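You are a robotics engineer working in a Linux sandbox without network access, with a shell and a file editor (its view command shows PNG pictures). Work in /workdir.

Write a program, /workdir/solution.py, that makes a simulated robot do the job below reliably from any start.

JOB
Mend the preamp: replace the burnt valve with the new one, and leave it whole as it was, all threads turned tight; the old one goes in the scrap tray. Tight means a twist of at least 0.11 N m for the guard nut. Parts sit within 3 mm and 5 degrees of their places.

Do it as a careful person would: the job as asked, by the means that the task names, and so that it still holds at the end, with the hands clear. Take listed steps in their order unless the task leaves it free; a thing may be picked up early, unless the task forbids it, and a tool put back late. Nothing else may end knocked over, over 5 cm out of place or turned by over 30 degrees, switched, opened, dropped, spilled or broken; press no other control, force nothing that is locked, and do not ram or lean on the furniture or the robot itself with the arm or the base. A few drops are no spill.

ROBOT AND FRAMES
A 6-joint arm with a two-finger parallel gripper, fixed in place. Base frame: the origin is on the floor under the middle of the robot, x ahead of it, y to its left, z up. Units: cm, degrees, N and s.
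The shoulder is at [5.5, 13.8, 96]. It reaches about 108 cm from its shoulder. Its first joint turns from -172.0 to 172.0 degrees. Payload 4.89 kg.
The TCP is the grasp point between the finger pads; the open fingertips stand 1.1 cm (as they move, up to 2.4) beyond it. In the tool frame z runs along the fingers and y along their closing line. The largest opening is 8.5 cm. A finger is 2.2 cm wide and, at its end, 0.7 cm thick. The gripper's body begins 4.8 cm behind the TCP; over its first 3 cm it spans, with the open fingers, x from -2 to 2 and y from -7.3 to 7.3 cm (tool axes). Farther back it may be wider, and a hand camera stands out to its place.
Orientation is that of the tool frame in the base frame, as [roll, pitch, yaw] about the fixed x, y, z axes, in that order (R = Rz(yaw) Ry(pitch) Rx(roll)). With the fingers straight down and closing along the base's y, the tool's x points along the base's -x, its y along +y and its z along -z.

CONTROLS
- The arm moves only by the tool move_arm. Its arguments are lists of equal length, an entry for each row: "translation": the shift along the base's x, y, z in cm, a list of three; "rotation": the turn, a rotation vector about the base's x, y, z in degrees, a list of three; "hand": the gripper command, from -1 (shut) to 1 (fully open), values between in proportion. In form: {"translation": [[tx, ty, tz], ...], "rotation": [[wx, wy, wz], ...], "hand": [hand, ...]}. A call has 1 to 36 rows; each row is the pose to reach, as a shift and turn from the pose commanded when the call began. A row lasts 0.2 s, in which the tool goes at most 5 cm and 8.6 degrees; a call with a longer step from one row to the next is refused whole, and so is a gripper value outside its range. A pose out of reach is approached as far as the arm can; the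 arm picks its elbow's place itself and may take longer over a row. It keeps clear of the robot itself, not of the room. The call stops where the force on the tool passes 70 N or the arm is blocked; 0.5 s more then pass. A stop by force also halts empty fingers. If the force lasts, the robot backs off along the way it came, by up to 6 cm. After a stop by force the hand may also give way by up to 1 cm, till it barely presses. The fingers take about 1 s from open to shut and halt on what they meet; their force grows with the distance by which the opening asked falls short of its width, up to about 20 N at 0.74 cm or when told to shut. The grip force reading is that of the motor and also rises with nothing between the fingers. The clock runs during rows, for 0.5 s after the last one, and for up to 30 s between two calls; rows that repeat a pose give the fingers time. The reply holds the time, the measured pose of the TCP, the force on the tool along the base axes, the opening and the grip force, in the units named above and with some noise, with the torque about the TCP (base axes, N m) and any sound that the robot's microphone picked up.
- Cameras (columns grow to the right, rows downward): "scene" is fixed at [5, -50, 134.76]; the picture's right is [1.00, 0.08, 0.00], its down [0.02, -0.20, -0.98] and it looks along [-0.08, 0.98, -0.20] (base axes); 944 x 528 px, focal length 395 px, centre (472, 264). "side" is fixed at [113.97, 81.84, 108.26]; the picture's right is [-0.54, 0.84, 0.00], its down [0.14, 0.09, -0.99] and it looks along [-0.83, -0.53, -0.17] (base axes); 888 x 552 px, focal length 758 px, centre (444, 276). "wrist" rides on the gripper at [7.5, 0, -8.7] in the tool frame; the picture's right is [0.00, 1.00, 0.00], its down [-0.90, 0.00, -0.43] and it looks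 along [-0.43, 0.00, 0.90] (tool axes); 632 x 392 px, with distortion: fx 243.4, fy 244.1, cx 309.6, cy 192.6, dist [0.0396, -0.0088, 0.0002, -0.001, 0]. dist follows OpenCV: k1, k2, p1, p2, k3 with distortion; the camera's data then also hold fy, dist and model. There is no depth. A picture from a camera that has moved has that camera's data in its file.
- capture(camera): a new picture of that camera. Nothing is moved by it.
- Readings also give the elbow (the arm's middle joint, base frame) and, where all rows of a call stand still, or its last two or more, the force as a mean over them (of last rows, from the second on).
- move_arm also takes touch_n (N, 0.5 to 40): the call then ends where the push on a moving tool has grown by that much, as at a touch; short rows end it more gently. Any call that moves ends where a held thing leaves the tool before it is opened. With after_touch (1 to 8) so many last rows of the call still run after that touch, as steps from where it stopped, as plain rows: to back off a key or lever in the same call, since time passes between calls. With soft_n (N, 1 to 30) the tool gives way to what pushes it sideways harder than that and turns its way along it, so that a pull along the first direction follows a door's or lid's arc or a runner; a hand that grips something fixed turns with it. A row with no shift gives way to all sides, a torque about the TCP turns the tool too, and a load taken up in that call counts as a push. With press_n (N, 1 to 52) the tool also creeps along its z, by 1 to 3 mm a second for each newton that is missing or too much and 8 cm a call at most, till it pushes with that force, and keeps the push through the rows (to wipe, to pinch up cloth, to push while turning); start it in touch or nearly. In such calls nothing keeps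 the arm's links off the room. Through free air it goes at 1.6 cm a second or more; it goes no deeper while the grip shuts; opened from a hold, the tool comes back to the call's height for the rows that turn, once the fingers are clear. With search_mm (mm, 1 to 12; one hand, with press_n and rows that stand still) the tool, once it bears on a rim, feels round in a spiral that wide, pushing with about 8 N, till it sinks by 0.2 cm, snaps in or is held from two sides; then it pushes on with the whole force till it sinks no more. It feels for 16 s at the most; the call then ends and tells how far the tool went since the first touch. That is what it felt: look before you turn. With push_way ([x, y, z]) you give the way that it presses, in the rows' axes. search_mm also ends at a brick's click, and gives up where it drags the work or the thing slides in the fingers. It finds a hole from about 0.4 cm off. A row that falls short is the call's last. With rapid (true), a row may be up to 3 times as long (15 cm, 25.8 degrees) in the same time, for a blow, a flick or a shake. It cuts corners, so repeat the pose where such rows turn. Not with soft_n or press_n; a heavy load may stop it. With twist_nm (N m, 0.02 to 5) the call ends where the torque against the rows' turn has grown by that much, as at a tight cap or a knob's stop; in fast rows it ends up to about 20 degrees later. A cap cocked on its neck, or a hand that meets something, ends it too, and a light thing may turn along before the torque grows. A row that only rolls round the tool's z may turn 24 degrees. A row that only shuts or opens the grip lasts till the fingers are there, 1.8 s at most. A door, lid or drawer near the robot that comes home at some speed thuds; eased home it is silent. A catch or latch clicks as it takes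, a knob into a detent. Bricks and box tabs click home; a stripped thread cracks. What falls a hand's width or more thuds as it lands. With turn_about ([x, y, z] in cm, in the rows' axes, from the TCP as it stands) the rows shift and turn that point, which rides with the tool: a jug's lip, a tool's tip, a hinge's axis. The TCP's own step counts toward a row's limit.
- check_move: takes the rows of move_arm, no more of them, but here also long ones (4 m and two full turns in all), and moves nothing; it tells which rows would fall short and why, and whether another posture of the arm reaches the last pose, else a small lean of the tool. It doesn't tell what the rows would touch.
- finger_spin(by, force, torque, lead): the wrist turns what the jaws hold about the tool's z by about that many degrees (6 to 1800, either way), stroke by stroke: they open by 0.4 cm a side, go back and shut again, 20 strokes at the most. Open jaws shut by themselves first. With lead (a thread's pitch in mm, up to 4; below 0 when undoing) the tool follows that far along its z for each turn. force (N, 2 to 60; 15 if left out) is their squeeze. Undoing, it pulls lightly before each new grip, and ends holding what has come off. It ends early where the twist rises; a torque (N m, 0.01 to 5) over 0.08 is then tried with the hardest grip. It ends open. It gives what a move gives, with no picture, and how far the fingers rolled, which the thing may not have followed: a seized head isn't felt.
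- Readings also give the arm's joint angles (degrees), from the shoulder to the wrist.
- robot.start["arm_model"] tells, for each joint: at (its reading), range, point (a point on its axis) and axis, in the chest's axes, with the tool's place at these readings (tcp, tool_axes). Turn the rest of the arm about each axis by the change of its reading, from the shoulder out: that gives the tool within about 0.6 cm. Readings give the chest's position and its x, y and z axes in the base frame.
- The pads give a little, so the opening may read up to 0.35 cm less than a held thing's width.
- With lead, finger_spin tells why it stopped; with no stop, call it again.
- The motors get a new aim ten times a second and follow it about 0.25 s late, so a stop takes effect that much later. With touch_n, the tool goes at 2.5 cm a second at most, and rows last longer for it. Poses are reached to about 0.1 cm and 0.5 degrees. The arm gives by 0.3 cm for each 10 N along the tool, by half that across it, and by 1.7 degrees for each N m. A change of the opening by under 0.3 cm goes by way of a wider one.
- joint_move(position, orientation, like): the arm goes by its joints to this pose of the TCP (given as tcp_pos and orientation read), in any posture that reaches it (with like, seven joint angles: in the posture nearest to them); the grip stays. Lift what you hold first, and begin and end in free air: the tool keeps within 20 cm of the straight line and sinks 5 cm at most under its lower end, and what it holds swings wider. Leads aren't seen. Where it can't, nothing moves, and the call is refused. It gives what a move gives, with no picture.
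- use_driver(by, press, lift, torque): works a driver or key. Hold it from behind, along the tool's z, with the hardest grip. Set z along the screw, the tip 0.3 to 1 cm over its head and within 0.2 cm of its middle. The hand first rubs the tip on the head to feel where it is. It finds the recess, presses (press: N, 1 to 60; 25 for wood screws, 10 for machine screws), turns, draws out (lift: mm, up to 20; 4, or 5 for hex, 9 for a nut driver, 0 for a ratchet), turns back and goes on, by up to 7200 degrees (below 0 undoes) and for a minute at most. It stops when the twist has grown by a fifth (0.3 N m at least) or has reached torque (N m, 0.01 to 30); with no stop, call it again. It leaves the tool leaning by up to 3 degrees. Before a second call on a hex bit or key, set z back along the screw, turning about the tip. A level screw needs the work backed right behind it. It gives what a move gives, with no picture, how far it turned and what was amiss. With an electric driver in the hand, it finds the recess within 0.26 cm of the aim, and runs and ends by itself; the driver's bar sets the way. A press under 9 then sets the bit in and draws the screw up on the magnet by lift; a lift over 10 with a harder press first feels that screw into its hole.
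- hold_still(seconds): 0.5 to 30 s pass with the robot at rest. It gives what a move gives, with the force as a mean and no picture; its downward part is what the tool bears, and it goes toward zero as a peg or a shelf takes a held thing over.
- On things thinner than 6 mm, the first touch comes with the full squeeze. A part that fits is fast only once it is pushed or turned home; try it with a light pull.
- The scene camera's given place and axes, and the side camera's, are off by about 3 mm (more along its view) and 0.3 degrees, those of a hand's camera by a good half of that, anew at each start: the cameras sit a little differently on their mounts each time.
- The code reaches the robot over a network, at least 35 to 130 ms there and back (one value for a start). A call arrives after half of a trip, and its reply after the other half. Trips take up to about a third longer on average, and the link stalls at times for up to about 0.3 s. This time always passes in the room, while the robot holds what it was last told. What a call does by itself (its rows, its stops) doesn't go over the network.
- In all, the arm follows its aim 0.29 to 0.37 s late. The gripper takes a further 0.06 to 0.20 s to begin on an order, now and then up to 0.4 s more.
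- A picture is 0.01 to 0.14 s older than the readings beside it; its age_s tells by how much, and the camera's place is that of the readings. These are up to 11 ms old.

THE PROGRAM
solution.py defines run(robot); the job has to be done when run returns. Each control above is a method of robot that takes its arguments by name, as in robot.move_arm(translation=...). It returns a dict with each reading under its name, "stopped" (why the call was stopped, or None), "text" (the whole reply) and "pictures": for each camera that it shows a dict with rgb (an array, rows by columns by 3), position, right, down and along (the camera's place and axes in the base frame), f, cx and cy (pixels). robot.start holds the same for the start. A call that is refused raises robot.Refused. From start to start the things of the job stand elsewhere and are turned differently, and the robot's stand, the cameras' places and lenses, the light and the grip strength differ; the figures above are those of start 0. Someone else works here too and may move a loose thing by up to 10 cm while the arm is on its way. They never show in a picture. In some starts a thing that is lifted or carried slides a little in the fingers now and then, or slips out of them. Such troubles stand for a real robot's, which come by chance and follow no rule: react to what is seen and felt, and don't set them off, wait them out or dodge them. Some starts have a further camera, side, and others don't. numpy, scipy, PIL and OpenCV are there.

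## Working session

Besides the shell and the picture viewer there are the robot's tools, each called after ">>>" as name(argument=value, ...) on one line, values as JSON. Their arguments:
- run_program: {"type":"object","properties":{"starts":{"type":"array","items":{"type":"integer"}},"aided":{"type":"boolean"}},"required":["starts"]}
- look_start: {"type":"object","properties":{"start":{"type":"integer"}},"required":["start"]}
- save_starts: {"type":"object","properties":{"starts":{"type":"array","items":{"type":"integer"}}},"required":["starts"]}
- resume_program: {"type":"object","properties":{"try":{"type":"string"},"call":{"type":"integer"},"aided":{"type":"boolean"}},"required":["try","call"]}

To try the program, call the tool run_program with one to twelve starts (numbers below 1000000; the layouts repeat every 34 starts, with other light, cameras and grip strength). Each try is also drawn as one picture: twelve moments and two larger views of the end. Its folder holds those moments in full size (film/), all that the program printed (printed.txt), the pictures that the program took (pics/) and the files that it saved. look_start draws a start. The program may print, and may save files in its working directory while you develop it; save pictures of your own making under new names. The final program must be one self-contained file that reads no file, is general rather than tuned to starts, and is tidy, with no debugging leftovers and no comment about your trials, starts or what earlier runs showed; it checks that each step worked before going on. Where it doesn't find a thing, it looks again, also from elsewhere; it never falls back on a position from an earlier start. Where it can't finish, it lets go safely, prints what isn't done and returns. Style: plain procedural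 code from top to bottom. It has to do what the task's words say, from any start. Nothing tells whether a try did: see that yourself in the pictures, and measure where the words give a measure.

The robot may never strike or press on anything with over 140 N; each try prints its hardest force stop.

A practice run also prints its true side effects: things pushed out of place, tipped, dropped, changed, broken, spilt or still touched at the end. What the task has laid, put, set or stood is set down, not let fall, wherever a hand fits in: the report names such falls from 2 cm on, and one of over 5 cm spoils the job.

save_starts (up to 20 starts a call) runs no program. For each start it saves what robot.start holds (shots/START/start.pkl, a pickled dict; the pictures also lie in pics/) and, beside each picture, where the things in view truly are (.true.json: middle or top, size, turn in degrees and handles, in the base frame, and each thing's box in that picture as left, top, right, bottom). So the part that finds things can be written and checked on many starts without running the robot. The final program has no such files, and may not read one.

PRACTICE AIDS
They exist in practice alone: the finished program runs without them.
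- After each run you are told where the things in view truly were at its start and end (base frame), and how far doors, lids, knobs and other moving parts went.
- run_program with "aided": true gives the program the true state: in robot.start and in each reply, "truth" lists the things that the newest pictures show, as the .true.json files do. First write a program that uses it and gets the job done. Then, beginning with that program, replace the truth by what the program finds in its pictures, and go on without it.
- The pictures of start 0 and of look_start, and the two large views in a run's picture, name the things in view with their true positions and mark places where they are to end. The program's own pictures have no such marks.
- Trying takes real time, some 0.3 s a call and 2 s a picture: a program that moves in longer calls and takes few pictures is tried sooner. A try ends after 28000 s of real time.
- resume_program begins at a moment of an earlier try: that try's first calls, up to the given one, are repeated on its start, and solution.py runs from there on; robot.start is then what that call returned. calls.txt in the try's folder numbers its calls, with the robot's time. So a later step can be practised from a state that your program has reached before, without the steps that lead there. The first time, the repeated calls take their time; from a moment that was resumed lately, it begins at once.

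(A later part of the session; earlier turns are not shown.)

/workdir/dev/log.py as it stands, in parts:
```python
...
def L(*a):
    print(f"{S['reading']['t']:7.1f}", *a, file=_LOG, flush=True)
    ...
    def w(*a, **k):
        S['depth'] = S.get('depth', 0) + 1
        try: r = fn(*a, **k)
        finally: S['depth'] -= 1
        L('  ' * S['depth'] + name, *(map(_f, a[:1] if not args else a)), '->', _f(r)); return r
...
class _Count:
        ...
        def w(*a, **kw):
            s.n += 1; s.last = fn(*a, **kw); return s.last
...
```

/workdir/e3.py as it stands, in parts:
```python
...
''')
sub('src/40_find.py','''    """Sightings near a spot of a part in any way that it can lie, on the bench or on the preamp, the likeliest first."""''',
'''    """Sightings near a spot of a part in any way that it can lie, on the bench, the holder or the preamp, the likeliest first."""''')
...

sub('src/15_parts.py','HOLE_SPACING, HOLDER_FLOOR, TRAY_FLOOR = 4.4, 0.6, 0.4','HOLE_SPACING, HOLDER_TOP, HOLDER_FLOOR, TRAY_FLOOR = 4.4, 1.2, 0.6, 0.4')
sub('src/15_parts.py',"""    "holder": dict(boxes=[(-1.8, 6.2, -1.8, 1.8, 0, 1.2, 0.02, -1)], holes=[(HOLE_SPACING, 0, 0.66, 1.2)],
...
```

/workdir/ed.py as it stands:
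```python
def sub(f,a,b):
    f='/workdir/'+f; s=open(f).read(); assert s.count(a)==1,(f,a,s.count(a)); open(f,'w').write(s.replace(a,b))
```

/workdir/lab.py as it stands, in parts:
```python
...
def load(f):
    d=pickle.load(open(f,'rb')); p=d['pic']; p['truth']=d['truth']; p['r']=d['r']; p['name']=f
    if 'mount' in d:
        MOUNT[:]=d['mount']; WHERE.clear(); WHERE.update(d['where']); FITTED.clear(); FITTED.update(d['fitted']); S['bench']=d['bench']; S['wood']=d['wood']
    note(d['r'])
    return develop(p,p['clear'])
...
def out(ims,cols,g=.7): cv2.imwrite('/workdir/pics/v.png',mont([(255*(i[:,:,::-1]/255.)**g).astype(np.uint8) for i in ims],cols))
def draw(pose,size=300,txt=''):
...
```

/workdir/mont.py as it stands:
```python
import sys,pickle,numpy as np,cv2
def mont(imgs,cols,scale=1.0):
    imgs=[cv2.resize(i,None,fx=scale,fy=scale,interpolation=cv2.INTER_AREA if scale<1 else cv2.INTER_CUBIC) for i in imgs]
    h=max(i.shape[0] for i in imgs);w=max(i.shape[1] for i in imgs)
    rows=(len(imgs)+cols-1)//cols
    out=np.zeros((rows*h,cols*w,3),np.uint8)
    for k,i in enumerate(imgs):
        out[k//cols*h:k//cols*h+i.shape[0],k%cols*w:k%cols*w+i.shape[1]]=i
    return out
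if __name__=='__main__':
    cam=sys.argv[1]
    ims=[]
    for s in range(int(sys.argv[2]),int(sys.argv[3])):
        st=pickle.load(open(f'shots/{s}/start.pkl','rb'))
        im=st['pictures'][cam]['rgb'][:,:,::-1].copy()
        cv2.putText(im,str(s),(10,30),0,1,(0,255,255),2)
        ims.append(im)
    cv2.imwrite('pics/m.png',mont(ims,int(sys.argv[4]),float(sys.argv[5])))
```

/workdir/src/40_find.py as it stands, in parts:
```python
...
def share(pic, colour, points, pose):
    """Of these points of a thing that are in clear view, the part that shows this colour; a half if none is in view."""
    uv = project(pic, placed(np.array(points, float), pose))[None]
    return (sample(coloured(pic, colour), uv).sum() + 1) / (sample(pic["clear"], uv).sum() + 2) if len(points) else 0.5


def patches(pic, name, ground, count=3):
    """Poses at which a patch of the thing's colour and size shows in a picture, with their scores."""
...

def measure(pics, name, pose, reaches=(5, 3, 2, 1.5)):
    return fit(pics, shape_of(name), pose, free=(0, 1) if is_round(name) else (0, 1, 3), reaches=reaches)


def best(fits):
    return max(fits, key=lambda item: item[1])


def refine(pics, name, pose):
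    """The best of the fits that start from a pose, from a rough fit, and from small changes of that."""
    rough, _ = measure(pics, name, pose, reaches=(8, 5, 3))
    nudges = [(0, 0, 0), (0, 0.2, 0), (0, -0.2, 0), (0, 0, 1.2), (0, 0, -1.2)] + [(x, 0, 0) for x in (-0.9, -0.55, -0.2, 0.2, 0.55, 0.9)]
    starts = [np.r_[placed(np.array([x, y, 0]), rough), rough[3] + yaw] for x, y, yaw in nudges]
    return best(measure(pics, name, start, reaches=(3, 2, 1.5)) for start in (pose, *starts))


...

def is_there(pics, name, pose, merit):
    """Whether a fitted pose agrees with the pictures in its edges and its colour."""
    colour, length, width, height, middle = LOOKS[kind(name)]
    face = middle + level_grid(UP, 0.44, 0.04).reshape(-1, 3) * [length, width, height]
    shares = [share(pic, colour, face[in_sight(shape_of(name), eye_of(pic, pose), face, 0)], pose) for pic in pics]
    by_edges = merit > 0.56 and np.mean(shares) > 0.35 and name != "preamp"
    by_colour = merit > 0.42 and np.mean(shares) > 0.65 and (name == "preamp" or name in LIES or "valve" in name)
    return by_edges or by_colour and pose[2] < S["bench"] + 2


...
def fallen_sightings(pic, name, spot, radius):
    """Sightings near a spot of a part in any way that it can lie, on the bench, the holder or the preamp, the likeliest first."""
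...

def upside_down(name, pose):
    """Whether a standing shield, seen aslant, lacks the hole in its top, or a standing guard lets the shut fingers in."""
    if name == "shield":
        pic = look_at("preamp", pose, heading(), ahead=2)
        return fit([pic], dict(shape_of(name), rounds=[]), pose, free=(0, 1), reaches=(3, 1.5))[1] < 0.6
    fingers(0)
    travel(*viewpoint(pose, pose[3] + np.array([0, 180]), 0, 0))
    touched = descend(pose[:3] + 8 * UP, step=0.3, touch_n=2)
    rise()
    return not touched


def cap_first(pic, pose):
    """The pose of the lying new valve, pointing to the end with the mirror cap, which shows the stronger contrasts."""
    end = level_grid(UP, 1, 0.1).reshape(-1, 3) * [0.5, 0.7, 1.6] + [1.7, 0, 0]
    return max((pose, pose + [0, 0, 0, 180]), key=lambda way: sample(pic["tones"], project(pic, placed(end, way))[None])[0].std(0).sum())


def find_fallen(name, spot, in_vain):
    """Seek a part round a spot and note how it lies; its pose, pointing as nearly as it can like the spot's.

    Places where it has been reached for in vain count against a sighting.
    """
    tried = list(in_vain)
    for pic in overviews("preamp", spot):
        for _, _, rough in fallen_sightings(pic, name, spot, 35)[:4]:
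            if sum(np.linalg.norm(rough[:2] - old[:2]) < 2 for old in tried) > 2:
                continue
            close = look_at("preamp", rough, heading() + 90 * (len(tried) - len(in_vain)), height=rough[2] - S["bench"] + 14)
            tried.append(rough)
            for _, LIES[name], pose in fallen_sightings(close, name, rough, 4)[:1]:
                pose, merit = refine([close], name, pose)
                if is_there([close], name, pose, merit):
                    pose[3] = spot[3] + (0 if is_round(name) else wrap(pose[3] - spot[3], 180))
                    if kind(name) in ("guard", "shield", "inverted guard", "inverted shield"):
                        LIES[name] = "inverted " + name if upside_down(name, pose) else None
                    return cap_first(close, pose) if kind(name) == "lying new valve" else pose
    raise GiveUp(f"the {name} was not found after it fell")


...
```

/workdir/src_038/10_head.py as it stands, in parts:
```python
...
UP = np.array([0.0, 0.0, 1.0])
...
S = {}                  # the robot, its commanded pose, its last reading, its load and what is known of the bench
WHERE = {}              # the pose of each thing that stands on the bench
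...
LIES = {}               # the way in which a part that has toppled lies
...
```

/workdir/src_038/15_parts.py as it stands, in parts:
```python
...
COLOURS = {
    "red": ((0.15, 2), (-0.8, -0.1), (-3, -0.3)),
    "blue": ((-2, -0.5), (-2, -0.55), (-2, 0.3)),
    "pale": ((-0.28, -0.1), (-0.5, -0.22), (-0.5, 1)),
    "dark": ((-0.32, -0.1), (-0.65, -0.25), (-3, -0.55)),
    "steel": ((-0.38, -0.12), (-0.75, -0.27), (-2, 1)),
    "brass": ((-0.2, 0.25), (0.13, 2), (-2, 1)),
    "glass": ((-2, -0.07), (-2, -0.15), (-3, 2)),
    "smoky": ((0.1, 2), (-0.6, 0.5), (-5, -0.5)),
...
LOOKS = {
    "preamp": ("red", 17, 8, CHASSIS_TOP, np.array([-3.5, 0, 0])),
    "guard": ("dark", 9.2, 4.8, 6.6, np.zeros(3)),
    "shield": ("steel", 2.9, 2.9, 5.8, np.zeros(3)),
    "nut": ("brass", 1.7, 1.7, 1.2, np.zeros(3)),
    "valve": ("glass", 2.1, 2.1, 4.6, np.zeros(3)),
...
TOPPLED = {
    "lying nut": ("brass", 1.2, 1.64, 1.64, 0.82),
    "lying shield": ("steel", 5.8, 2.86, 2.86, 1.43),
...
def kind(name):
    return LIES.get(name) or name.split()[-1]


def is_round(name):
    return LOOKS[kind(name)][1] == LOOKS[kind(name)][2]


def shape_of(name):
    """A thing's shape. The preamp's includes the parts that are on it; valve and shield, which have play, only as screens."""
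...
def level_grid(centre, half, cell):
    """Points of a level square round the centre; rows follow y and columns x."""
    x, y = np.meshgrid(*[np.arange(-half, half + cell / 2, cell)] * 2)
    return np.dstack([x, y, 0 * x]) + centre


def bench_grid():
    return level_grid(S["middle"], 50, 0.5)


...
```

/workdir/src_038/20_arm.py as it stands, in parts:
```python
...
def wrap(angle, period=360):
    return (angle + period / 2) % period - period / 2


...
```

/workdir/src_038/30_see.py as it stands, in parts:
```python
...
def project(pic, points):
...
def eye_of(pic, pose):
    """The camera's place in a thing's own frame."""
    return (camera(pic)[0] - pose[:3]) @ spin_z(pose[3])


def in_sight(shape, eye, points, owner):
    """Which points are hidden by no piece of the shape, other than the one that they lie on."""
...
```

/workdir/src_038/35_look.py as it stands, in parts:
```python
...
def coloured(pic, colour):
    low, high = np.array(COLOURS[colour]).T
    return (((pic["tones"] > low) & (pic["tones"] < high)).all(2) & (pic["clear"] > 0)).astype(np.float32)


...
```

View /workdir/pics/v.png

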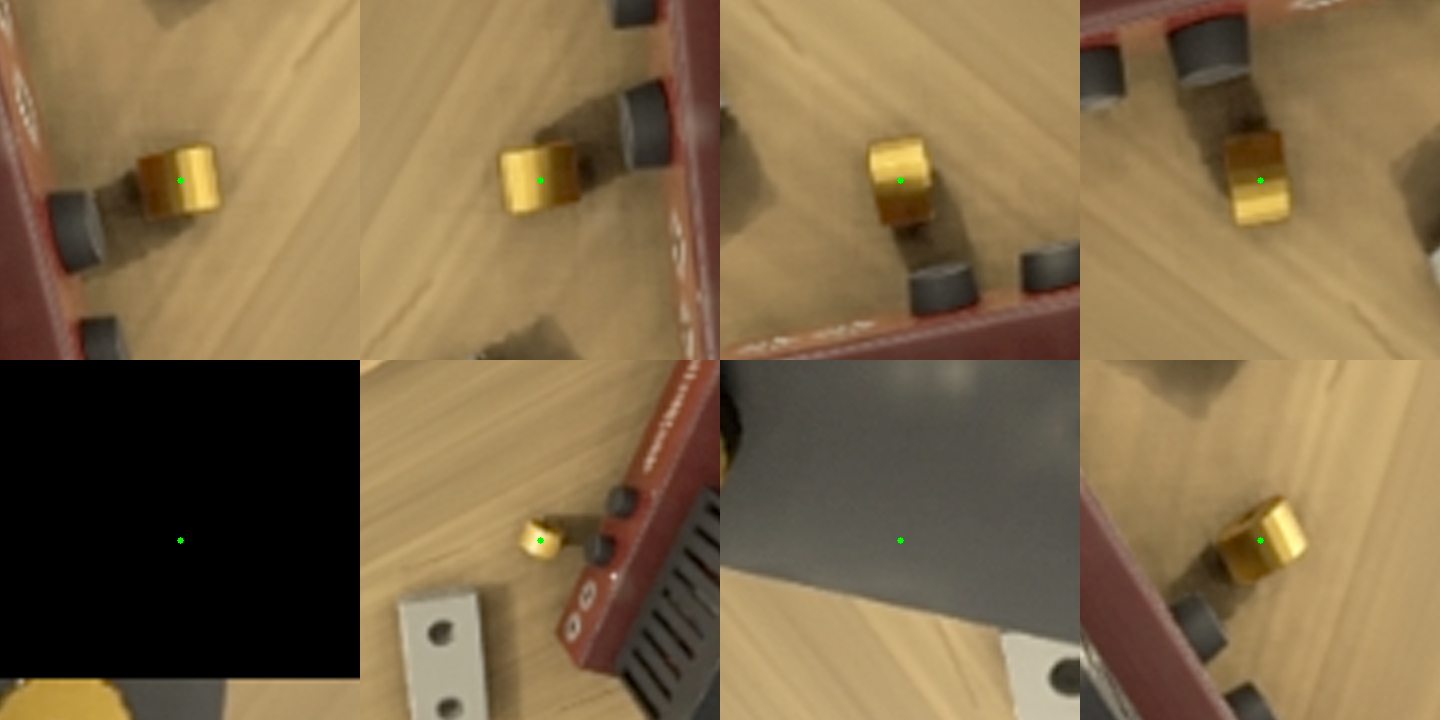

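```bash
cd /workdir && cat > t37.py <<'E'
import pickle,glob,re,numpy as np,os
# index close pictures taken by find_fallen
idx=[]
for d in sorted(glob.glob('runs/0[2-3]*')):
    try: L=open(d+'/log.txt').read().split('\n')
    except: continue
    name=None
    for i,l in enumerate(L):
        m=re.search(r'!!! Lost (.*)',l)
        if m: name=m.group(1).strip()
        if 'fallen [' in l and name and 'pic' in L[i-1]:
            f=d+'/'+L[i-1].split()[2]+'.pkl'
            if not os.path.exists(f): continue
            x=pickle.load(open(f,'rb'))
            if not x['truth']: continue
            cam=np.array(x['pic']['position'])
            for t in x['truth']:
                if t['name'].split()[-1]==name.split()[-1] and (t['name']==name or 'valve' not in name) and 'centre' in t:
                    c=np.array(t['centre'])
                    if np.linalg.norm(c[:2]-cam[:2])<3 and cam[2]<104 and c[2]<81.5 and not any(np.linalg.norm(w[:2]-c[:2])<1 for k,w in x['where'].items() if k!=name and 'nut' in k):
                        idx.append((f,name,t))
pickle.dump(idx,open('fallen_idx.pk','wb'))
import collections
print(collections.Counter((n.split()[-1] if 'valve' not in n else n,round(t['tilt']/90)) for f,n,t in idx))
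E
python3 t37.py
```

```text
Counter({('new valve', 0): 55, ('nut', 1): 35, ('shield', 1): 34, ('guard', 1): 29, ('nut', 0): 26, ('burnt valve', 1): 18, ('guard', 0): 14, ('shield', 0): 10, ('nut', 2): 6, ('shield', 2): 5, ('new valve', 1): 3, ('guard', 2): 1, ('burnt valve', 0): 1})
```

```bash
cd /workdir && cat > t38.py <<'E'
from lab import *
import sys
idx=[i for i in pickle.load(open('fallen_idx.pk','rb')) if 'nut' in i[1]]
ims=[]; seen=set()
for f,name,t in idx:
    key=(f.split('/')[1],tuple(t['centre']))
    if key in seen: continue
    seen.add(key)
    p=load(f); c=project(p,np.array(t['centre'])); o=c-20; s=4
    A=np.array([[s,0,-o[0]*s],[0,s,-o[1]*s]])
    im=cv2.warpAffine(p['rgb'],A,(160,160),flags=cv2.INTER_CUBIC); cv2.putText(im,f[5:16].replace('start','')+' '+str(t['tilt']),(2,12),0,.4,(255,0,0),1)
    m=cv2.warpAffine(coloured(p,'brass'),A,(160,160))
    COLOURS['t']=((-0.2, 0.7), (0.13, 3), (-3, 1))
    m2=cv2.warpAffine(coloured(p,'t'),A,(160,160))
    ims+=[im,(np.dstack([m,m2,m])*255).astype(np.uint8)]
print(len(ims)//2); out(ims,10)
E
python3 t38.py
```

```text
59
```

View /workdir/pics/v.png

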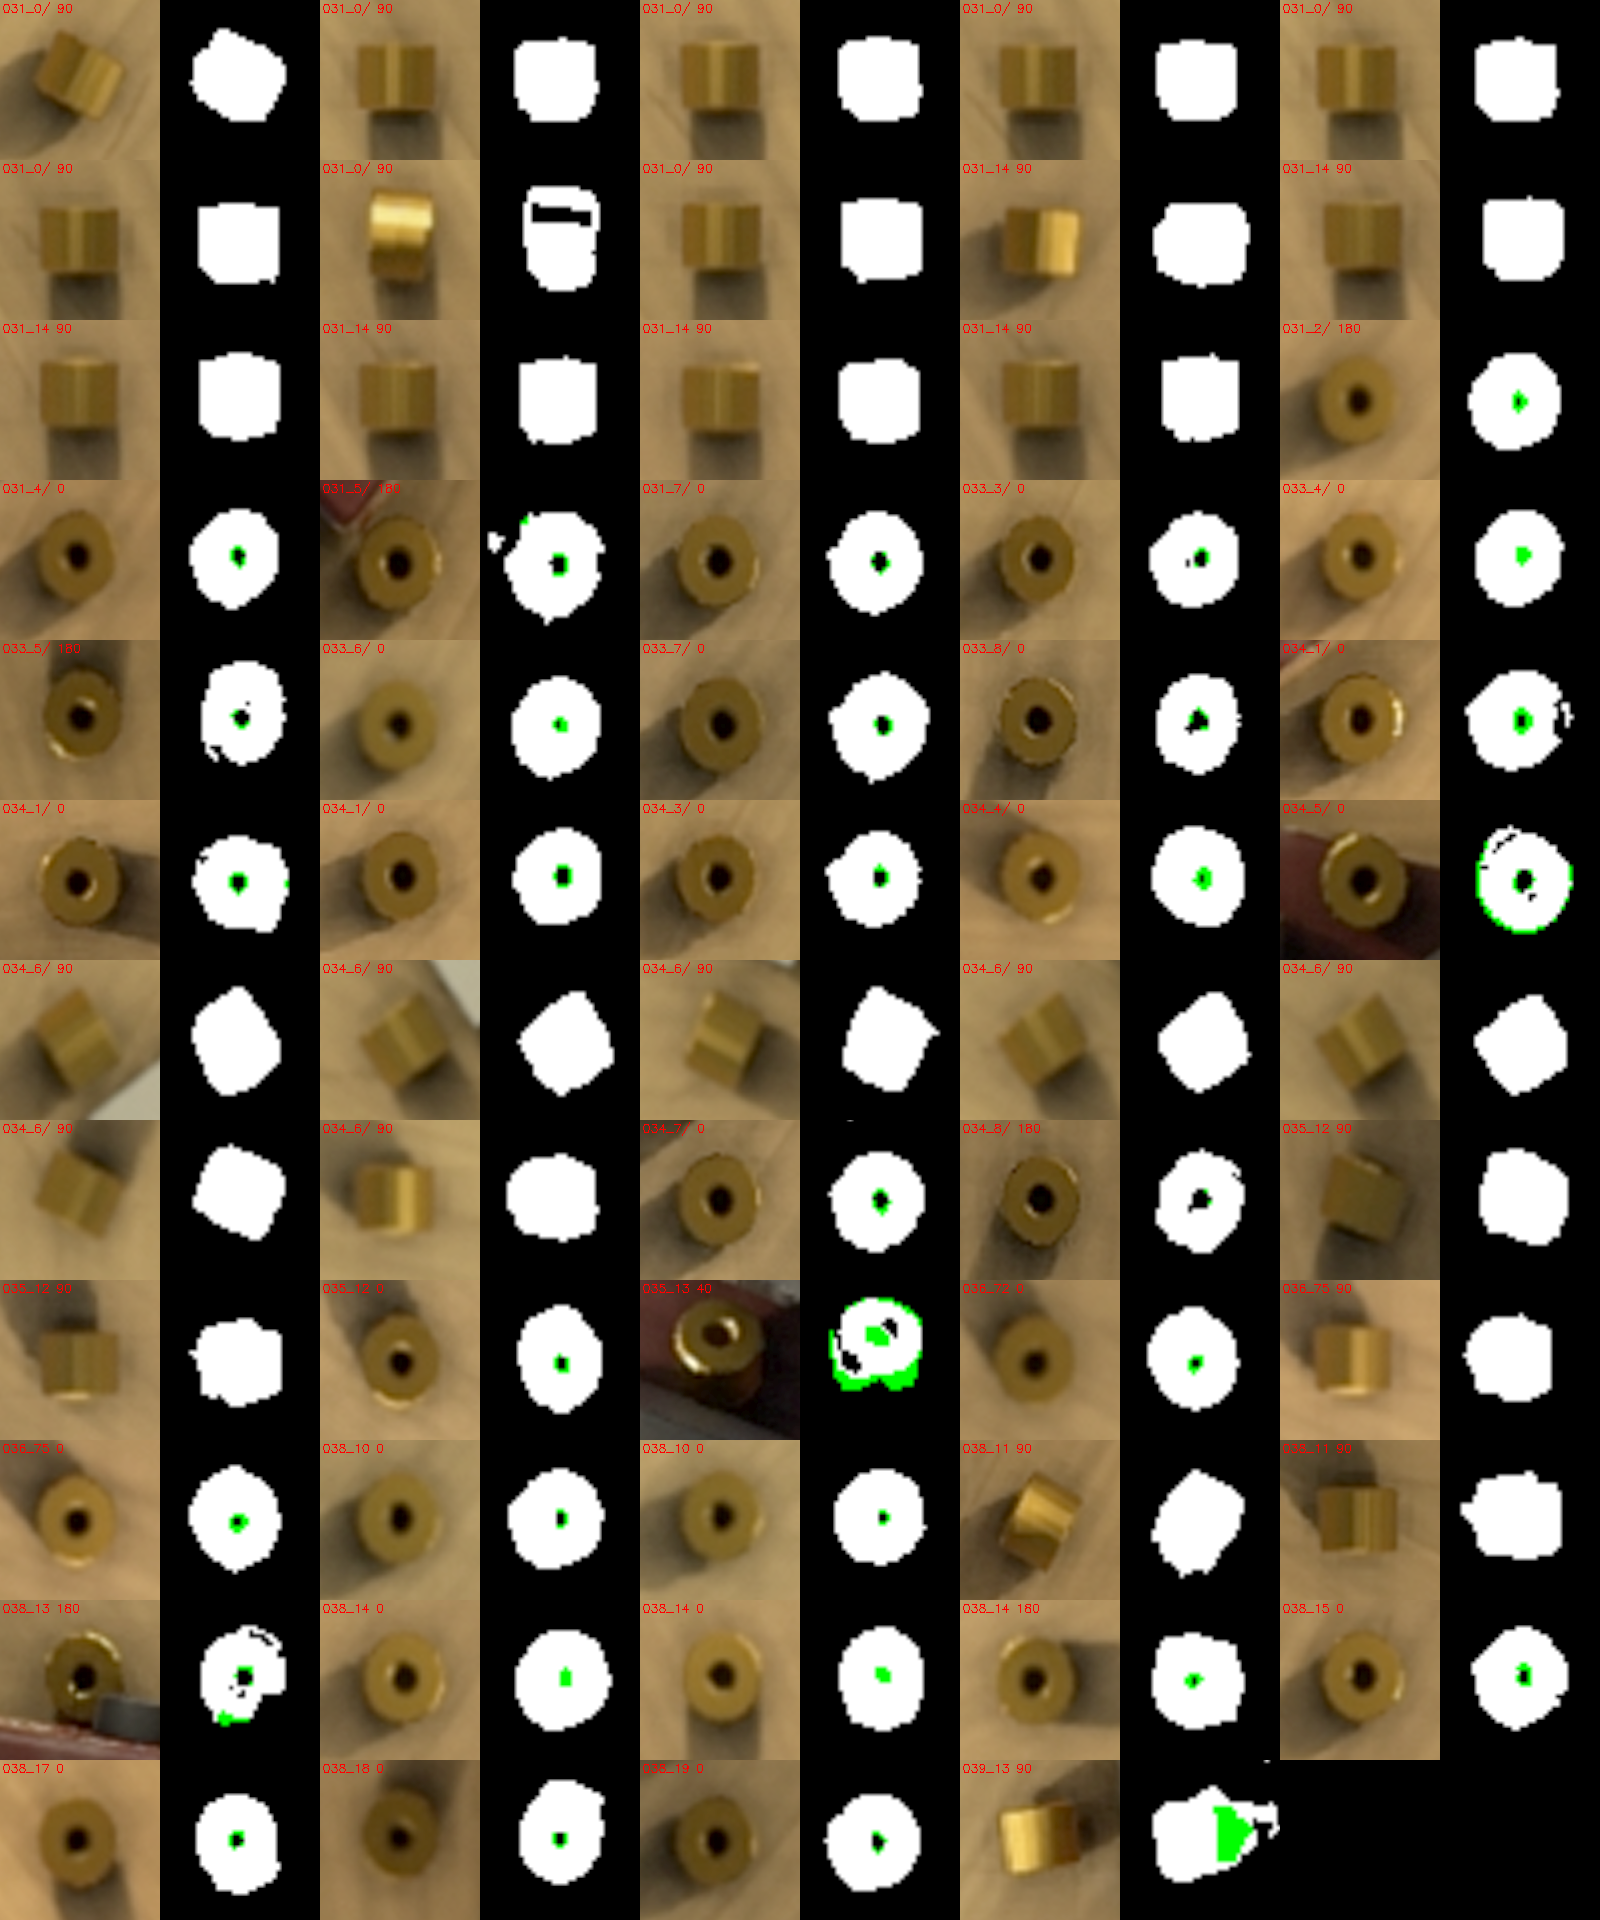

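```bash
cd /workdir && cat > t39.py <<'E'
from lab import *
import sys,lab
idx=pickle.load(open('fallen_idx.pk','rb'))
ims=[]; seen={}
for f,name,t in idx:
    if name=='new valve' and t['tilt']<20 or sys.argv[1] not in name: continue
    key=(f.split('/')[1],tuple(t['centre']))
    seen[key]=seen.get(key,0)+1
    if seen[key]>(6 if '039' in f else 1) or (t['tilt']%180<5 and 'nut' in name and '038_start13' not in f): continue
    p=load(f); d=pickle.load(open(f,'rb')); S['middle']=WHERE['preamp'][:3]; WHERE.pop(name,None)
    S['was bare']=np.unpackbits(d['bare'])[:201*201].reshape(201,201).astype(np.float32) if 'bare' in d and len(d['bare'])>100 else np.ones((201,201),np.float32)
    c=np.array(t['centre']); r=fallen_sightings(p,name,c,4)
    if not r: print(f,'none'); continue
    _,LIES[name],pose=r[0]; pose,m=refine([p],name,pose); ok=is_there([p],name,pose,m)
    measure([p],name,pose,reaches=(1.5,))
    ims+=draw(pose,160,f'{f[5:8]} {m:.2f} {ok} {np.linalg.norm(pose[:2]-c[:2]):.1f}')
out(ims,8)
E
python3 - <<'E'
from ed import sub
sub('src/15_parts.py','''    "glass": (''','''    "tawny": ((-0.2, 0.7), (0.13, 3), (-3, 1)),
    "glass": (''')
sub('src/15_parts.py','"lying nut": ("brass"','"lying nut": ("tawny"')
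sub('src/40_find.py','''    return best(measure(pics, name, start, reaches=(3, 2, 1.5)) for start in (pose, *starts))
''','''    fits = [measure(pics, name, start, reaches=(3, 2, 1.5)) for start in (pose, *starts)]
    return max(fits, key=lambda item: item[1] + (colour_met(pics, name, item[0]) if LIES.get(name) else 0))
''')
sub('src/40_find.py','''def is_there(pics, name, pose, merit):
    """Whether a fitted pose agrees with the pictures in its edges and its colour."""
    colour, length, width, height, middle = LOOKS[kind(name)]
    face = middle + level_grid(UP, 0.44, 0.04).reshape(-1, 3) * [length, width, height]
    shares = [share(pic, colour, face[in_sight(shape_of(name), eye_of(pic, pose), face, 0)], pose) for pic in pics]
    by_edges = merit > 0.56 and np.mean(shares) > 0.35 and name != "preamp"
    by_colour = merit > 0.42 and np.mean(shares) > 0.65 and (name == "preamp" or name in LIES or "valve" in name)
''','''def is_there(pics, name, pose, merit):
    """Whether a fitted pose agrees with the pictures in its edges and its colour."""
    met = colour_met(pics, name, pose)
    by_edges = merit > 0.56 and met > 0.35 and name != "preamp"
    by_colour = merit > 0.42 and met > 0.65 and (name == "preamp" or name in LIES or "valve" in name)
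''')
sub('src/40_find.py','''def measure(pics''','''def colour_met(pics, name, pose):
    """The share of a thing's face that shows its colour."""
    colour, length, width, height, middle = LOOKS[kind(name)]
    face = middle + level_grid(UP, 0.44, 0.04).reshape(-1, 3) * [length, width, height]
    return np.mean([share(pic, colour, face[in_sight(shape_of(name), eye_of(pic, pose), face, 0)], pose) for pic in pics])


def measure(pics''')
E
timeout 550 python3 t39.py nut
```

```text
(no output)
```

View /workdir/pics/v.png

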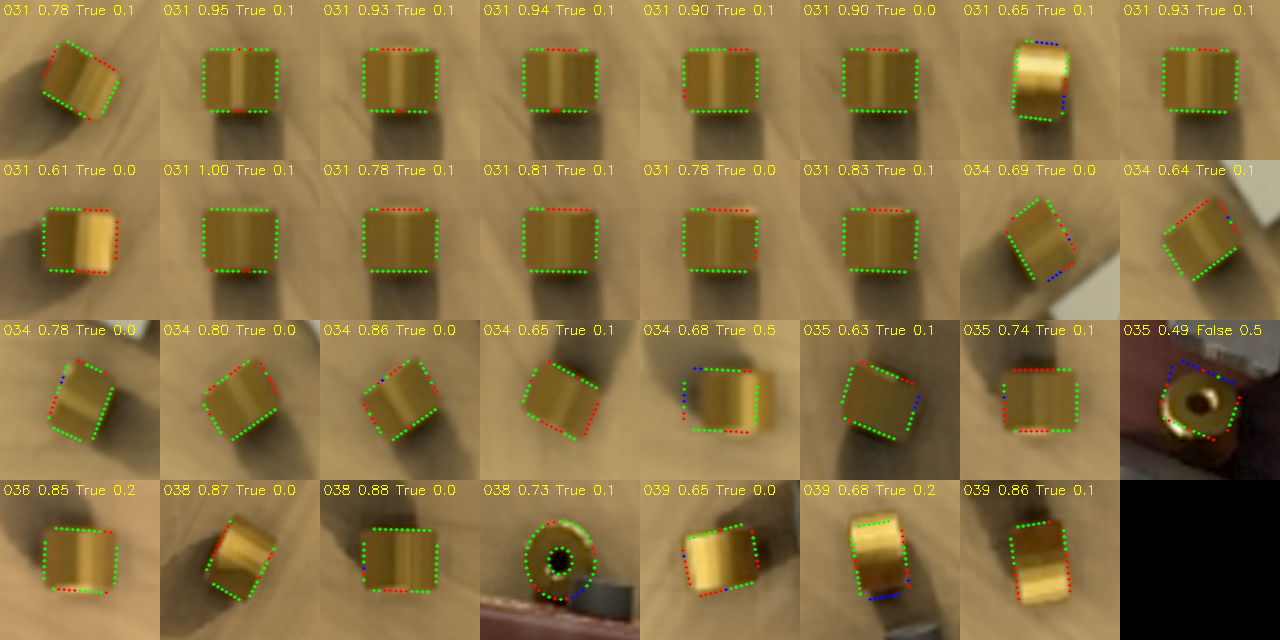

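```bash
cd /workdir && sed -i 's/sys.argv\[1\] not in name/"nut" in name/; s/out(ims,8)/out(ims,10)/' t39.py && timeout 570 python3 t39.py
```

```text
runs/032_start3/052_preamp.pkl none
runs/033_start6/027_preamp.pkl none
runs/033_start8/038_preamp.pkl none
runs/038_start15/027_preamp.pkl none
runs/038_start16/039_preamp.pkl none
```

View /workdir/pics/v.png

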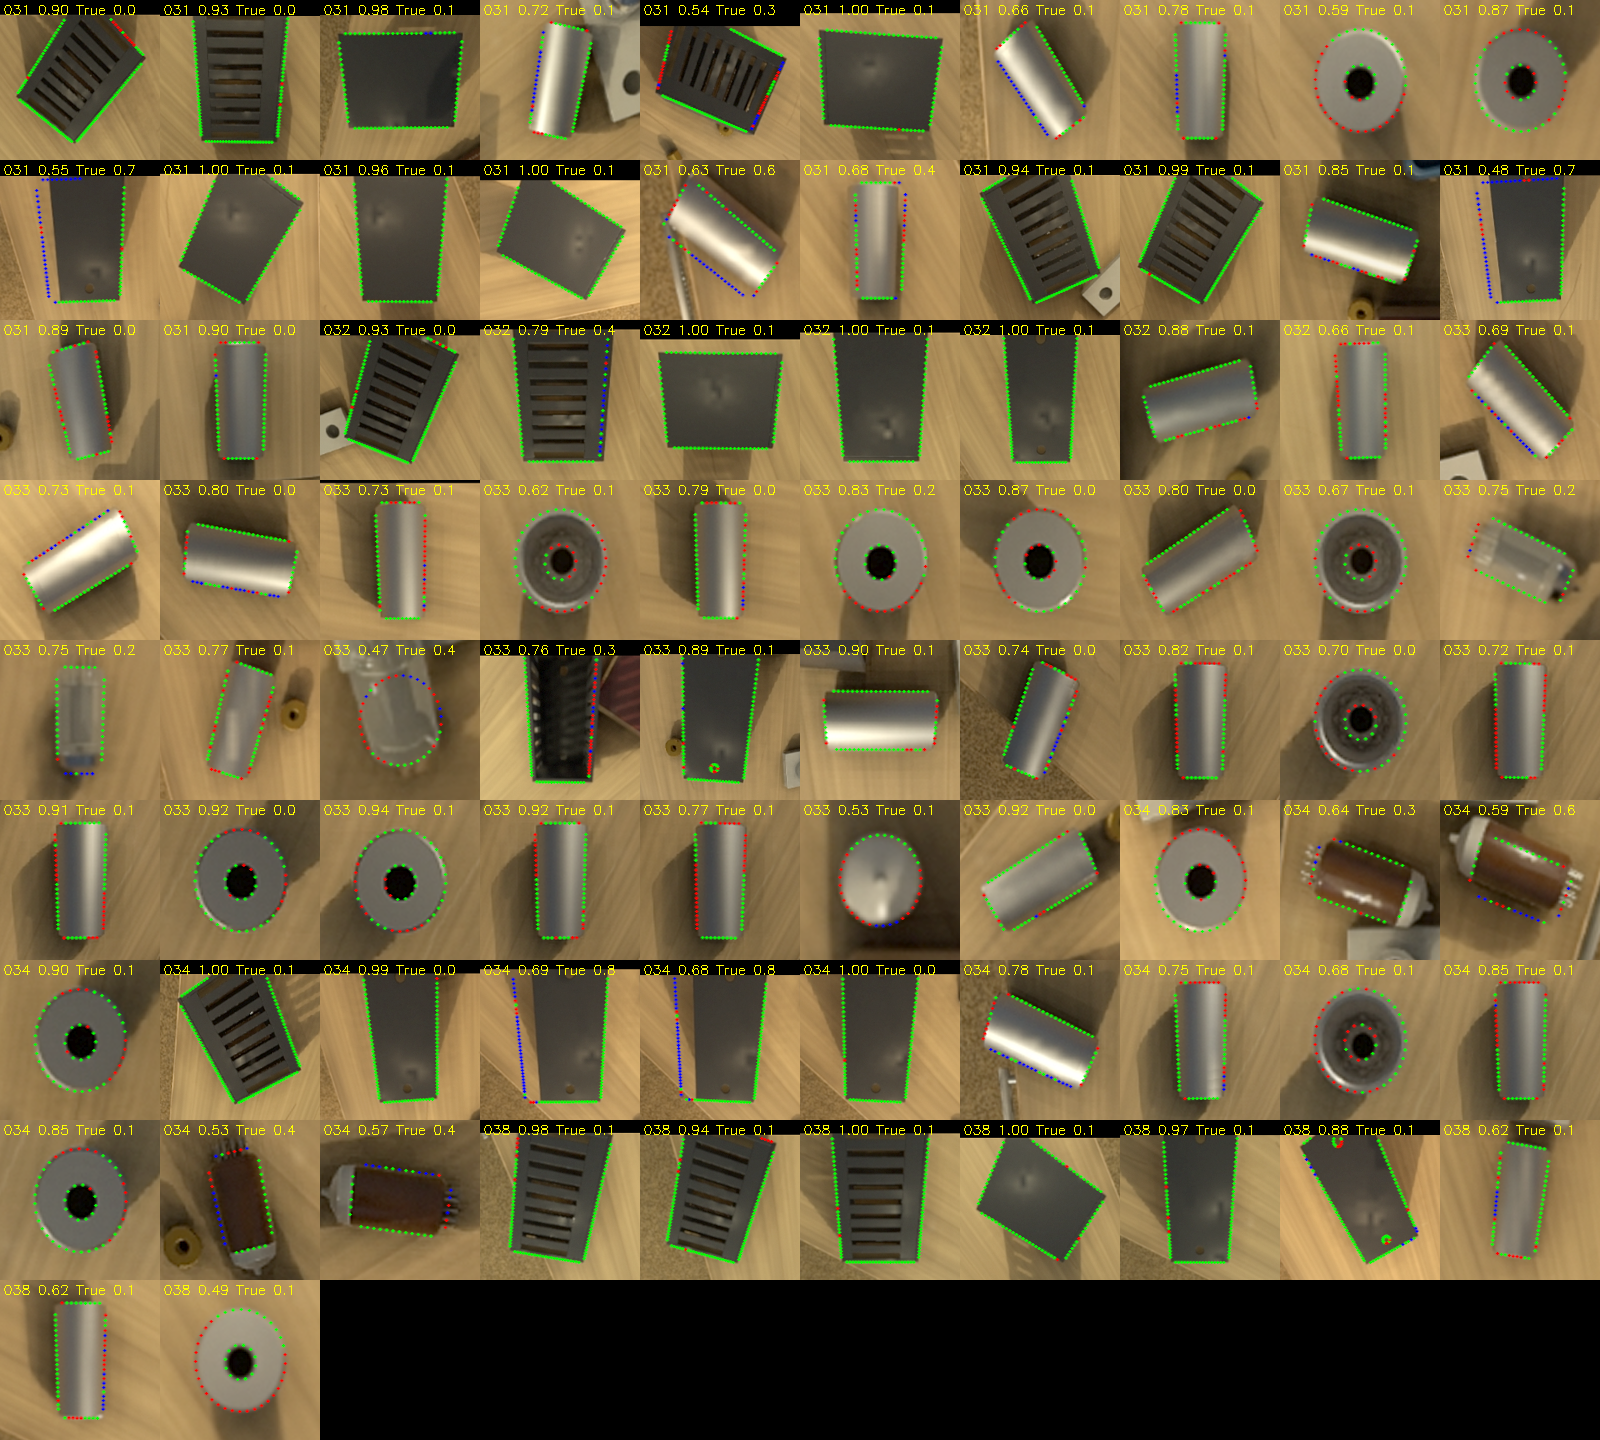

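```bash
cd /workdir && cat > t40.py <<'E'
from lab import *
idx=pickle.load(open('fallen_idx.pk','rb'))
seen={}
for f,name,t in idx:
    if name!='guard' or t['tilt']>20: continue
    p=load(f); d=pickle.load(open(f,'rb')); S['middle']=WHERE['preamp'][:3]; WHERE.pop(name,None)
    S['was bare']=np.unpackbits(d['bare'])[:201*201].reshape(201,201).astype(np.float32) if 'bare' in d and len(d['bare'])>100 else np.ones((201,201),np.float32)
    c=np.array(t['centre']); r=fallen_sightings(p,name,c,4)
    o=[]
    for s,LIES[name],pose in r[:4]:
        q,m=refine([p],name,pose); o.append(f'{s:.2f} {LIES[name]} m{m:.2f} c{colour_met([p],name,q):.2f} e{np.linalg.norm(q[:2]-c[:2]):.1f}')
    print(f[5:],'bare' in d,o)
E
timeout 570 python3 t40.py
```

```text
031_start4/029_preamp.pkl False ['1.33 upended guard m0.55 c0.85 e0.7', '1.32 lying guard m0.66 c0.80 e0.7']
031_start4/030_preamp.pkl False ['1.65 None m0.81 c0.97 e0.1', '1.51 inverted guard m1.00 c0.58 e0.1']
031_start7/029_preamp.pkl False ['1.24 upended guard m0.48 c0.85 e0.7', '1.09 None m0.90 c0.98 e0.1']
031_start7/030_preamp.pkl False ['1.72 None m0.84 c0.98 e0.1', '1.50 inverted guard m1.00 c0.56 e0.1']
032_start0/065_preamp.pkl False ['1.54 inverted guard m1.00 c0.65 e0.1', '1.36 lying guard m0.65 c0.80 e0.9', '1.23 upended guard m0.48 c0.85 e0.8', '1.10 None m0.86 c0.98 e0.1']
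033_start7/027_preamp.pkl False ['1.69 None m0.89 c0.98 e0.1', '1.38 lying guard m0.68 c0.82 e0.9', '1.28 upended guard m0.51 c0.85 e0.7']
034_start4/026_preamp.pkl True ['1.51 inverted guard m0.99 c0.65 e0.0', '1.28 lying guard m0.58 c0.79 e0.8', '1.24 upended guard m0.50 c0.85 e0.7']
034_start4/063_preamp.pkl True ['1.38 lying guard m0.69 c0.80 e0.8', '1.25 upended guard m0.50 c0.85 e0.7', '1.09 None m0.85 c0.98 e0.0', '0.90 inverted guard m0.31 c0.67 e0.8']
034_start4/065_preamp.pkl True ['1.38 lying guard m0.68 c0.80 e0.8', '1.28 upended guard m0.52 c0.85 e0.7', '0.93 inverted guard m1.00 c0.75 e0.0']
034_start4/067_preamp.pkl True ['1.64 inverted guard m1.00 c0.78 e0.0', '1.32 lying guard m0.64 c0.79 e0.8', '1.26 upended guard m0.49 c0.85 e0.7', '1.12 None m0.88 c0.98 e0.0']
038_start10/068_preamp.pkl True ['1.62 inverted guard m0.97 c0.77 e0.1', '1.33 lying guard m0.62 c0.81 e0.9', '1.15 None m0.85 c0.98 e0.1']
038_start15/027_preamp.pkl True []
038_start15/028_preamp.pkl True ['1.58 None m0.68 c0.98 e0.0', '1.08 upended guard m0.42 c0.86 e0.6']
038_start17/085_preamp.pkl True ['1.68 None m0.88 c0.97 e0.1', '1.50 inverted guard m1.00 c0.59 e0.1', '1.20 upended guard m0.51 c0.85 e0.9']
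```

```bash
cd /workdir && python3 - <<'E'
from ed import sub
sub('src/40_find.py','''            for _, LIES[name], pose in fallen_sightings(close, name, rough, 4)[:1]:
                pose, merit = refine([close], name, pose)
                if is_there([close], name, pose, merit):
                    pose[3] = spot[3] + (0 if is_round(name) else wrap(pose[3] - spot[3], 180))
                    if kind(name) in ("guard", "shield", "inverted guard", "inverted shield"):
                        LIES[name] = "inverted " + name if upside_down(name, pose) else None
                    return cap_first(close, pose) if kind(name) == "lying new valve" else pose
''','''            for LIES[name], pose in confirmed(close, name, rough)[:1]:
                pose[3] = spot[3] + (0 if is_round(name) else wrap(pose[3] - spot[3], 180))
                if kind(name) in ("guard", "shield", "inverted guard", "inverted shield"):
                    LIES[name] = "inverted " + name if upside_down(name, pose) else None
                return cap_first(close, pose) if kind(name) == "lying new valve" else pose
''')
sub('src/40_find.py','''def upside_down(''','''def confirmed(pic, name, spot):
    """The ways and poses of a fallen part that a close picture bears out, the likeliest first."""
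    found = []
    for _, LIES[name], pose in fallen_sightings(pic, name, spot, 4)[:4]:
        pose, merit = refine([pic], name, pose)
        if is_there([pic], name, pose, merit):
            found.append((merit + colour_met([pic], name, pose) - 0.3 * (pose[2] > S["bench"] + 1), LIES[name], pose))
    return [item[1:] for item in sorted(found, key=lambda item: -item[0])]


def upside_down(''')
E
cat > t39.py <<'E'
from lab import *
import sys,lab
idx=pickle.load(open('fallen_idx.pk','rb'))
ims=[]; seen={}
for f,name,t in idx:
    if name=='new valve' and t['tilt']<20 or ('nut' in name or 'guard' in name)!=(sys.argv[1]=='a'): continue
    key=(f.split('/')[1],tuple(t['centre']))
    seen[key]=seen.get(key,0)+1
    if seen[key]>(6 if '039' in f else 1): continue
    p=load(f); d=pickle.load(open(f,'rb')); S['middle']=WHERE['preamp'][:3]; WHERE.pop(name,None)
    S['was bare']=np.unpackbits(d['bare'])[:201*201].reshape(201,201).astype(np.float32) if 'bare' in d and len(d['bare'])>100 else np.ones((201,201),np.float32)
    c=np.array(t['centre']); r=confirmed(p,name,c)
    if not r: print(f,name,t['tilt'],c,'none'); continue
    LIES[name],pose=r[0]; e=np.linalg.norm(pose[:2]-c[:2]); lying=(LIES[name] or '')[:2] in ('ly','up')
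    if e>.3 or lying!=(45<t['tilt']<135): print(f,name,t['tilt'],LIES[name],round(e,2),pose[2],flush=True)
E
(timeout 570 python3 t39.py a > a.txt & timeout 570 python3 t39.py b > b.txt; wait); cat a.txt b.txt
```

```text
runs/031_start14/052_preamp.pkl guard 78 lying guard 0.32 75.97
runs/031_start4/029_preamp.pkl guard 0 lying guard 0.75 75.97
runs/032_start0/057_preamp.pkl guard 90 upended guard 0.4 75.97999999999999
runs/033_start6/027_preamp.pkl guard 116 [77.3 23.7 80.8] none
runs/033_start6/050_preamp.pkl guard 180 inverted guard 0.34 75.94999999999999
runs/034_start6/040_preamp.pkl inner nut 90 lying nut 0.53 76.0
runs/035_start13/069_preamp.pkl inner nut 40 None 0.54 79.89999999999999
runs/038_start15/027_preamp.pkl guard 0 [75.3 36.4 79.3] none
runs/031_start4/057_preamp.pkl shield 90 lying shield 0.59 75.97
runs/031_start4/060_preamp.pkl shield 90 lying shield 0.35 75.97
runs/032_start3/052_preamp.pkl shield 90 [65.5 49.8 77.5] none
runs/033_start5/043_preamp.pkl new valve 121 lying new valve 0.46 75.97999999999999
runs/033_start8/038_preamp.pkl burnt valve 90 [57.2 46.6 77.1] none
runs/034_start3/038_preamp.pkl burnt valve 90 lying burnt valve 0.35 75.99000000000001
runs/034_start3/055_preamp.pkl burnt valve 90 lying burnt valve 0.58 75.99000000000001
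runs/034_start8/037_preamp.pkl burnt valve 90 lying burnt valve 0.37 75.97999999999999
runs/034_start8/040_preamp.pkl burnt valve 90 lying burnt valve 0.43 75.97999999999999
runs/038_start16/039_preamp.pkl burnt valve 90 [68.6 37.5 77.1] none
```

```bash
cd /workdir && cat > t41.py <<'E'
from lab import *
ims=[]
for f,name,c in (('038_start16/039','lying burnt valve',[68.6,37.5,77.1]),('033_start8/038','lying burnt valve',[57.2,46.6,77.1]),('032_start3/052','lying shield',[65.5,49.8,77.5]),('038_start15/027','guard',[75.3,36.4,79.3])):
    f='runs/'+f+'_preamp.pkl'; p=load(f); d=pickle.load(open(f,'rb')); S['middle']=WHERE['preamp'][:3]
    wb=np.unpackbits(d['bare'])[:201*201].reshape(201,201).astype(np.float32) if 'bare' in d and len(d['bare'])>100 else np.ones((201,201),np.float32)
    c=np.array(c); uv=project(p,c); o=uv-90; s=2; A=np.array([[s,0,-o[0]*s],[0,s,-o[1]*s]])
    im=cv2.warpAffine(p['rgb'],A,(360,360),flags=cv2.INTER_CUBIC)
    m=cv2.warpAffine(coloured(p,LOOKS[name][0]),A,(360,360))
    for q in bench_grid()[wb>0]:
        u=(project(p,q)-o)*s
        if 0<u[0]<360 and 0<u[1]<360: cv2.circle(im,tuple(u.astype(int)),1,(0,255,0),-1)
    ims+=[im,(np.dstack([m,m,m])*255).astype(np.uint8)]
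    print(f,p['tones'][int(uv[1])-3:int(uv[1])+4,int(uv[0])-3:int(uv[0])+4].mean((0,1)),{k:v for k,v in WHERE.items()})
out(ims,4)
E
python3 t41.py
```

```text
runs/038_start16/039_preamp.pkl [ 0.369  0.308 -1.425] {'preamp': array([ 69.508,  27.12 ,  75.99 , -45.283]), 'holder': array([65.723, 44.74 , 75.99 , 45.328]), 'tray': array([ 57.804,  55.721,  75.99 , 151.576]), 'outer nut': array([ 83.535,  26.093,  75.99 , 158.802]), 'inner nut': array([ 78.185,  38.07 ,  75.99 , 165.001]), 'guard': array([ 85.862,  12.414,  75.99 , -45.248]), 'shield': array([ 85.388,  34.693,  75.99 , -45.324])}
runs/033_start8/038_preamp.pkl [ 0.179  0.011 -0.857] {'preamp': array([ 66.756,  40.16 ,  75.98 , -95.322]), 'holder': array([83.504, 37.396, 75.98 , 48.8  ]), 'tray': array([ 55.394,  60.889,  75.98 , 126.735]), 'outer nut': array([ 53.724,  46.714,  75.98 , 139.9  ]), 'inner nut': array([ 72.393,  27.662,  75.98 , 159.7  ]), 'guard': array([ 83.298,  20.713,  75.98 , -95.237]), 'shield': array([ 47.306,  54.648,  75.98 , -95.166])}
runs/032_start3/052_preamp.pkl [-0.244 -0.531 -0.595] {'preamp': array([ 74.454,  37.539,  75.96 , -32.731]), 'holder': array([76.814, 22.733, 75.96 , 58.139]), 'tray': array([ 57.273,  52.1  ,  75.96 , 132.195]), 'outer nut': array([88.454, 27.539, 75.96 , 35.   ]), 'inner nut': array([ 60.561,  36.534,  75.96 , 229.601]), 'guard': array([ 90.978,  14.535,  75.96 , -32.643])}
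runs/038_start15/027_preamp.pkl [-0.22  -0.426 -1.345] {'preamp': array([ 80.316,  43.701,  75.98 , -24.069]), 'holder': array([87.668, 33.834, 75.98 , 49.032]), 'tray': array([ 60.509,  42.747,  75.98 , 131.43 ]), 'outer nut': array([ 79.976,  22.093,  75.98 , 169.7  ]), 'inner nut': array([ 59.003,  58.595,  75.98 , 173.4  ])}
```

View /workdir/pics/v.png

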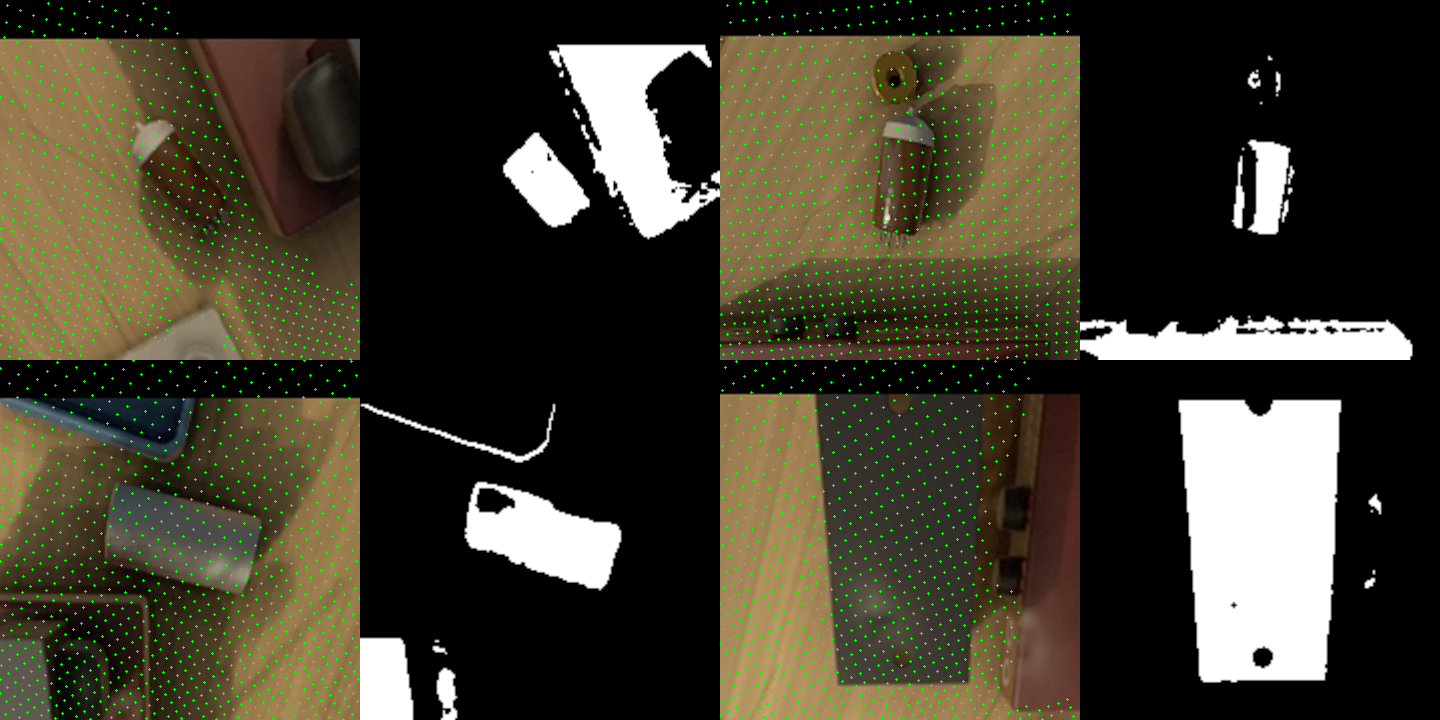

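```bash
cd /workdir && cat > t42.py <<'E'
from lab import *
ims=[]
for f,name,way,c in (('038_start16/039','burnt valve','lying burnt valve',[68.6,37.5,77.1]),('033_start8/038','burnt valve','lying burnt valve',[57.2,46.6,77.1]),('032_start3/052','shield','lying shield',[65.5,49.8,77.5]),('038_start15/027','guard',None,[75.3,36.4,79.3]),('038_start15/027','guard','inverted guard',[75.3,36.4,79.3])):
    f='runs/'+f+'_preamp.pkl'; p=load(f); d=pickle.load(open(f,'rb')); S['middle']=WHERE['preamp'][:3]
    S['was bare']=np.unpackbits(d['bare'])[:201*201].reshape(201,201).astype(np.float32) if 'bare' in d and len(d['bare'])>100 else np.ones((201,201),np.float32)
    LIES[name]=way
    for s,pose in patches(p,name,0):
        if np.linalg.norm(pose[:2]-c[:2])>4: continue
        q,m=measure([p],name,pose,reaches=(6,4,2,1.5)); ims+=draw(q,250,f'{m:.2f}')
        r,m2=refine([p],name,pose); measure([p],name,r,reaches=(1.5,)); ims+=draw(r,250,f'{m2:.2f}')
        print(f,round(s,2),pose-[*c,0],round(colour_met([p],name,pose),2),'|',q-pose,round(m,2),round(colour_met([p],name,q),2),'|',r-pose,round(m2,2),round(colour_met([p],name,r),2))
out(ims,6)
E
python3 t42.py
```

```text
runs/038_start16/039_preamp.pkl 0.78 [ -0.219   0.187  -1.11  150.   ] 0.9 | [0.114 0.227 0.    2.262] 0.27 0.77 | [-0.037 -0.011  0.    -1.54 ] 0.31 0.91
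runs/038_start16/039_preamp.pkl 0.2 [  1.619  -0.863  -1.11  156.   ] 0.34 | [ 0.041 -0.086  0.     3.747] 0.08 0.31 | [-0.782  0.804  0.    -5.377] 0.24 0.52
runs/038_start16/039_preamp.pkl 0.17 [ -2.056   1.237  -1.11  150.   ] 0.33 | [ 0.049  0.073  0.    -0.899] 0.02 0.32 | [ 1.115 -0.138  0.    -0.549] 0.01 0.47
runs/038_start15/027_preamp.pkl 0.82 [  0.695  -0.295  -3.32  156.   ] 0.94 | [0.038 0.008 0.    0.642] 0.28 0.93 | [-0.626  0.295  0.     0.617] 0.78 0.98
runs/038_start15/027_preamp.pkl 0.59 [-0.805  0.905 -3.32  66.   ] 0.82 | [-0.033  0.155  0.     0.405] 0.02 0.83 | [ 0.468  0.88   0.    -0.549] 0.01 0.94
```

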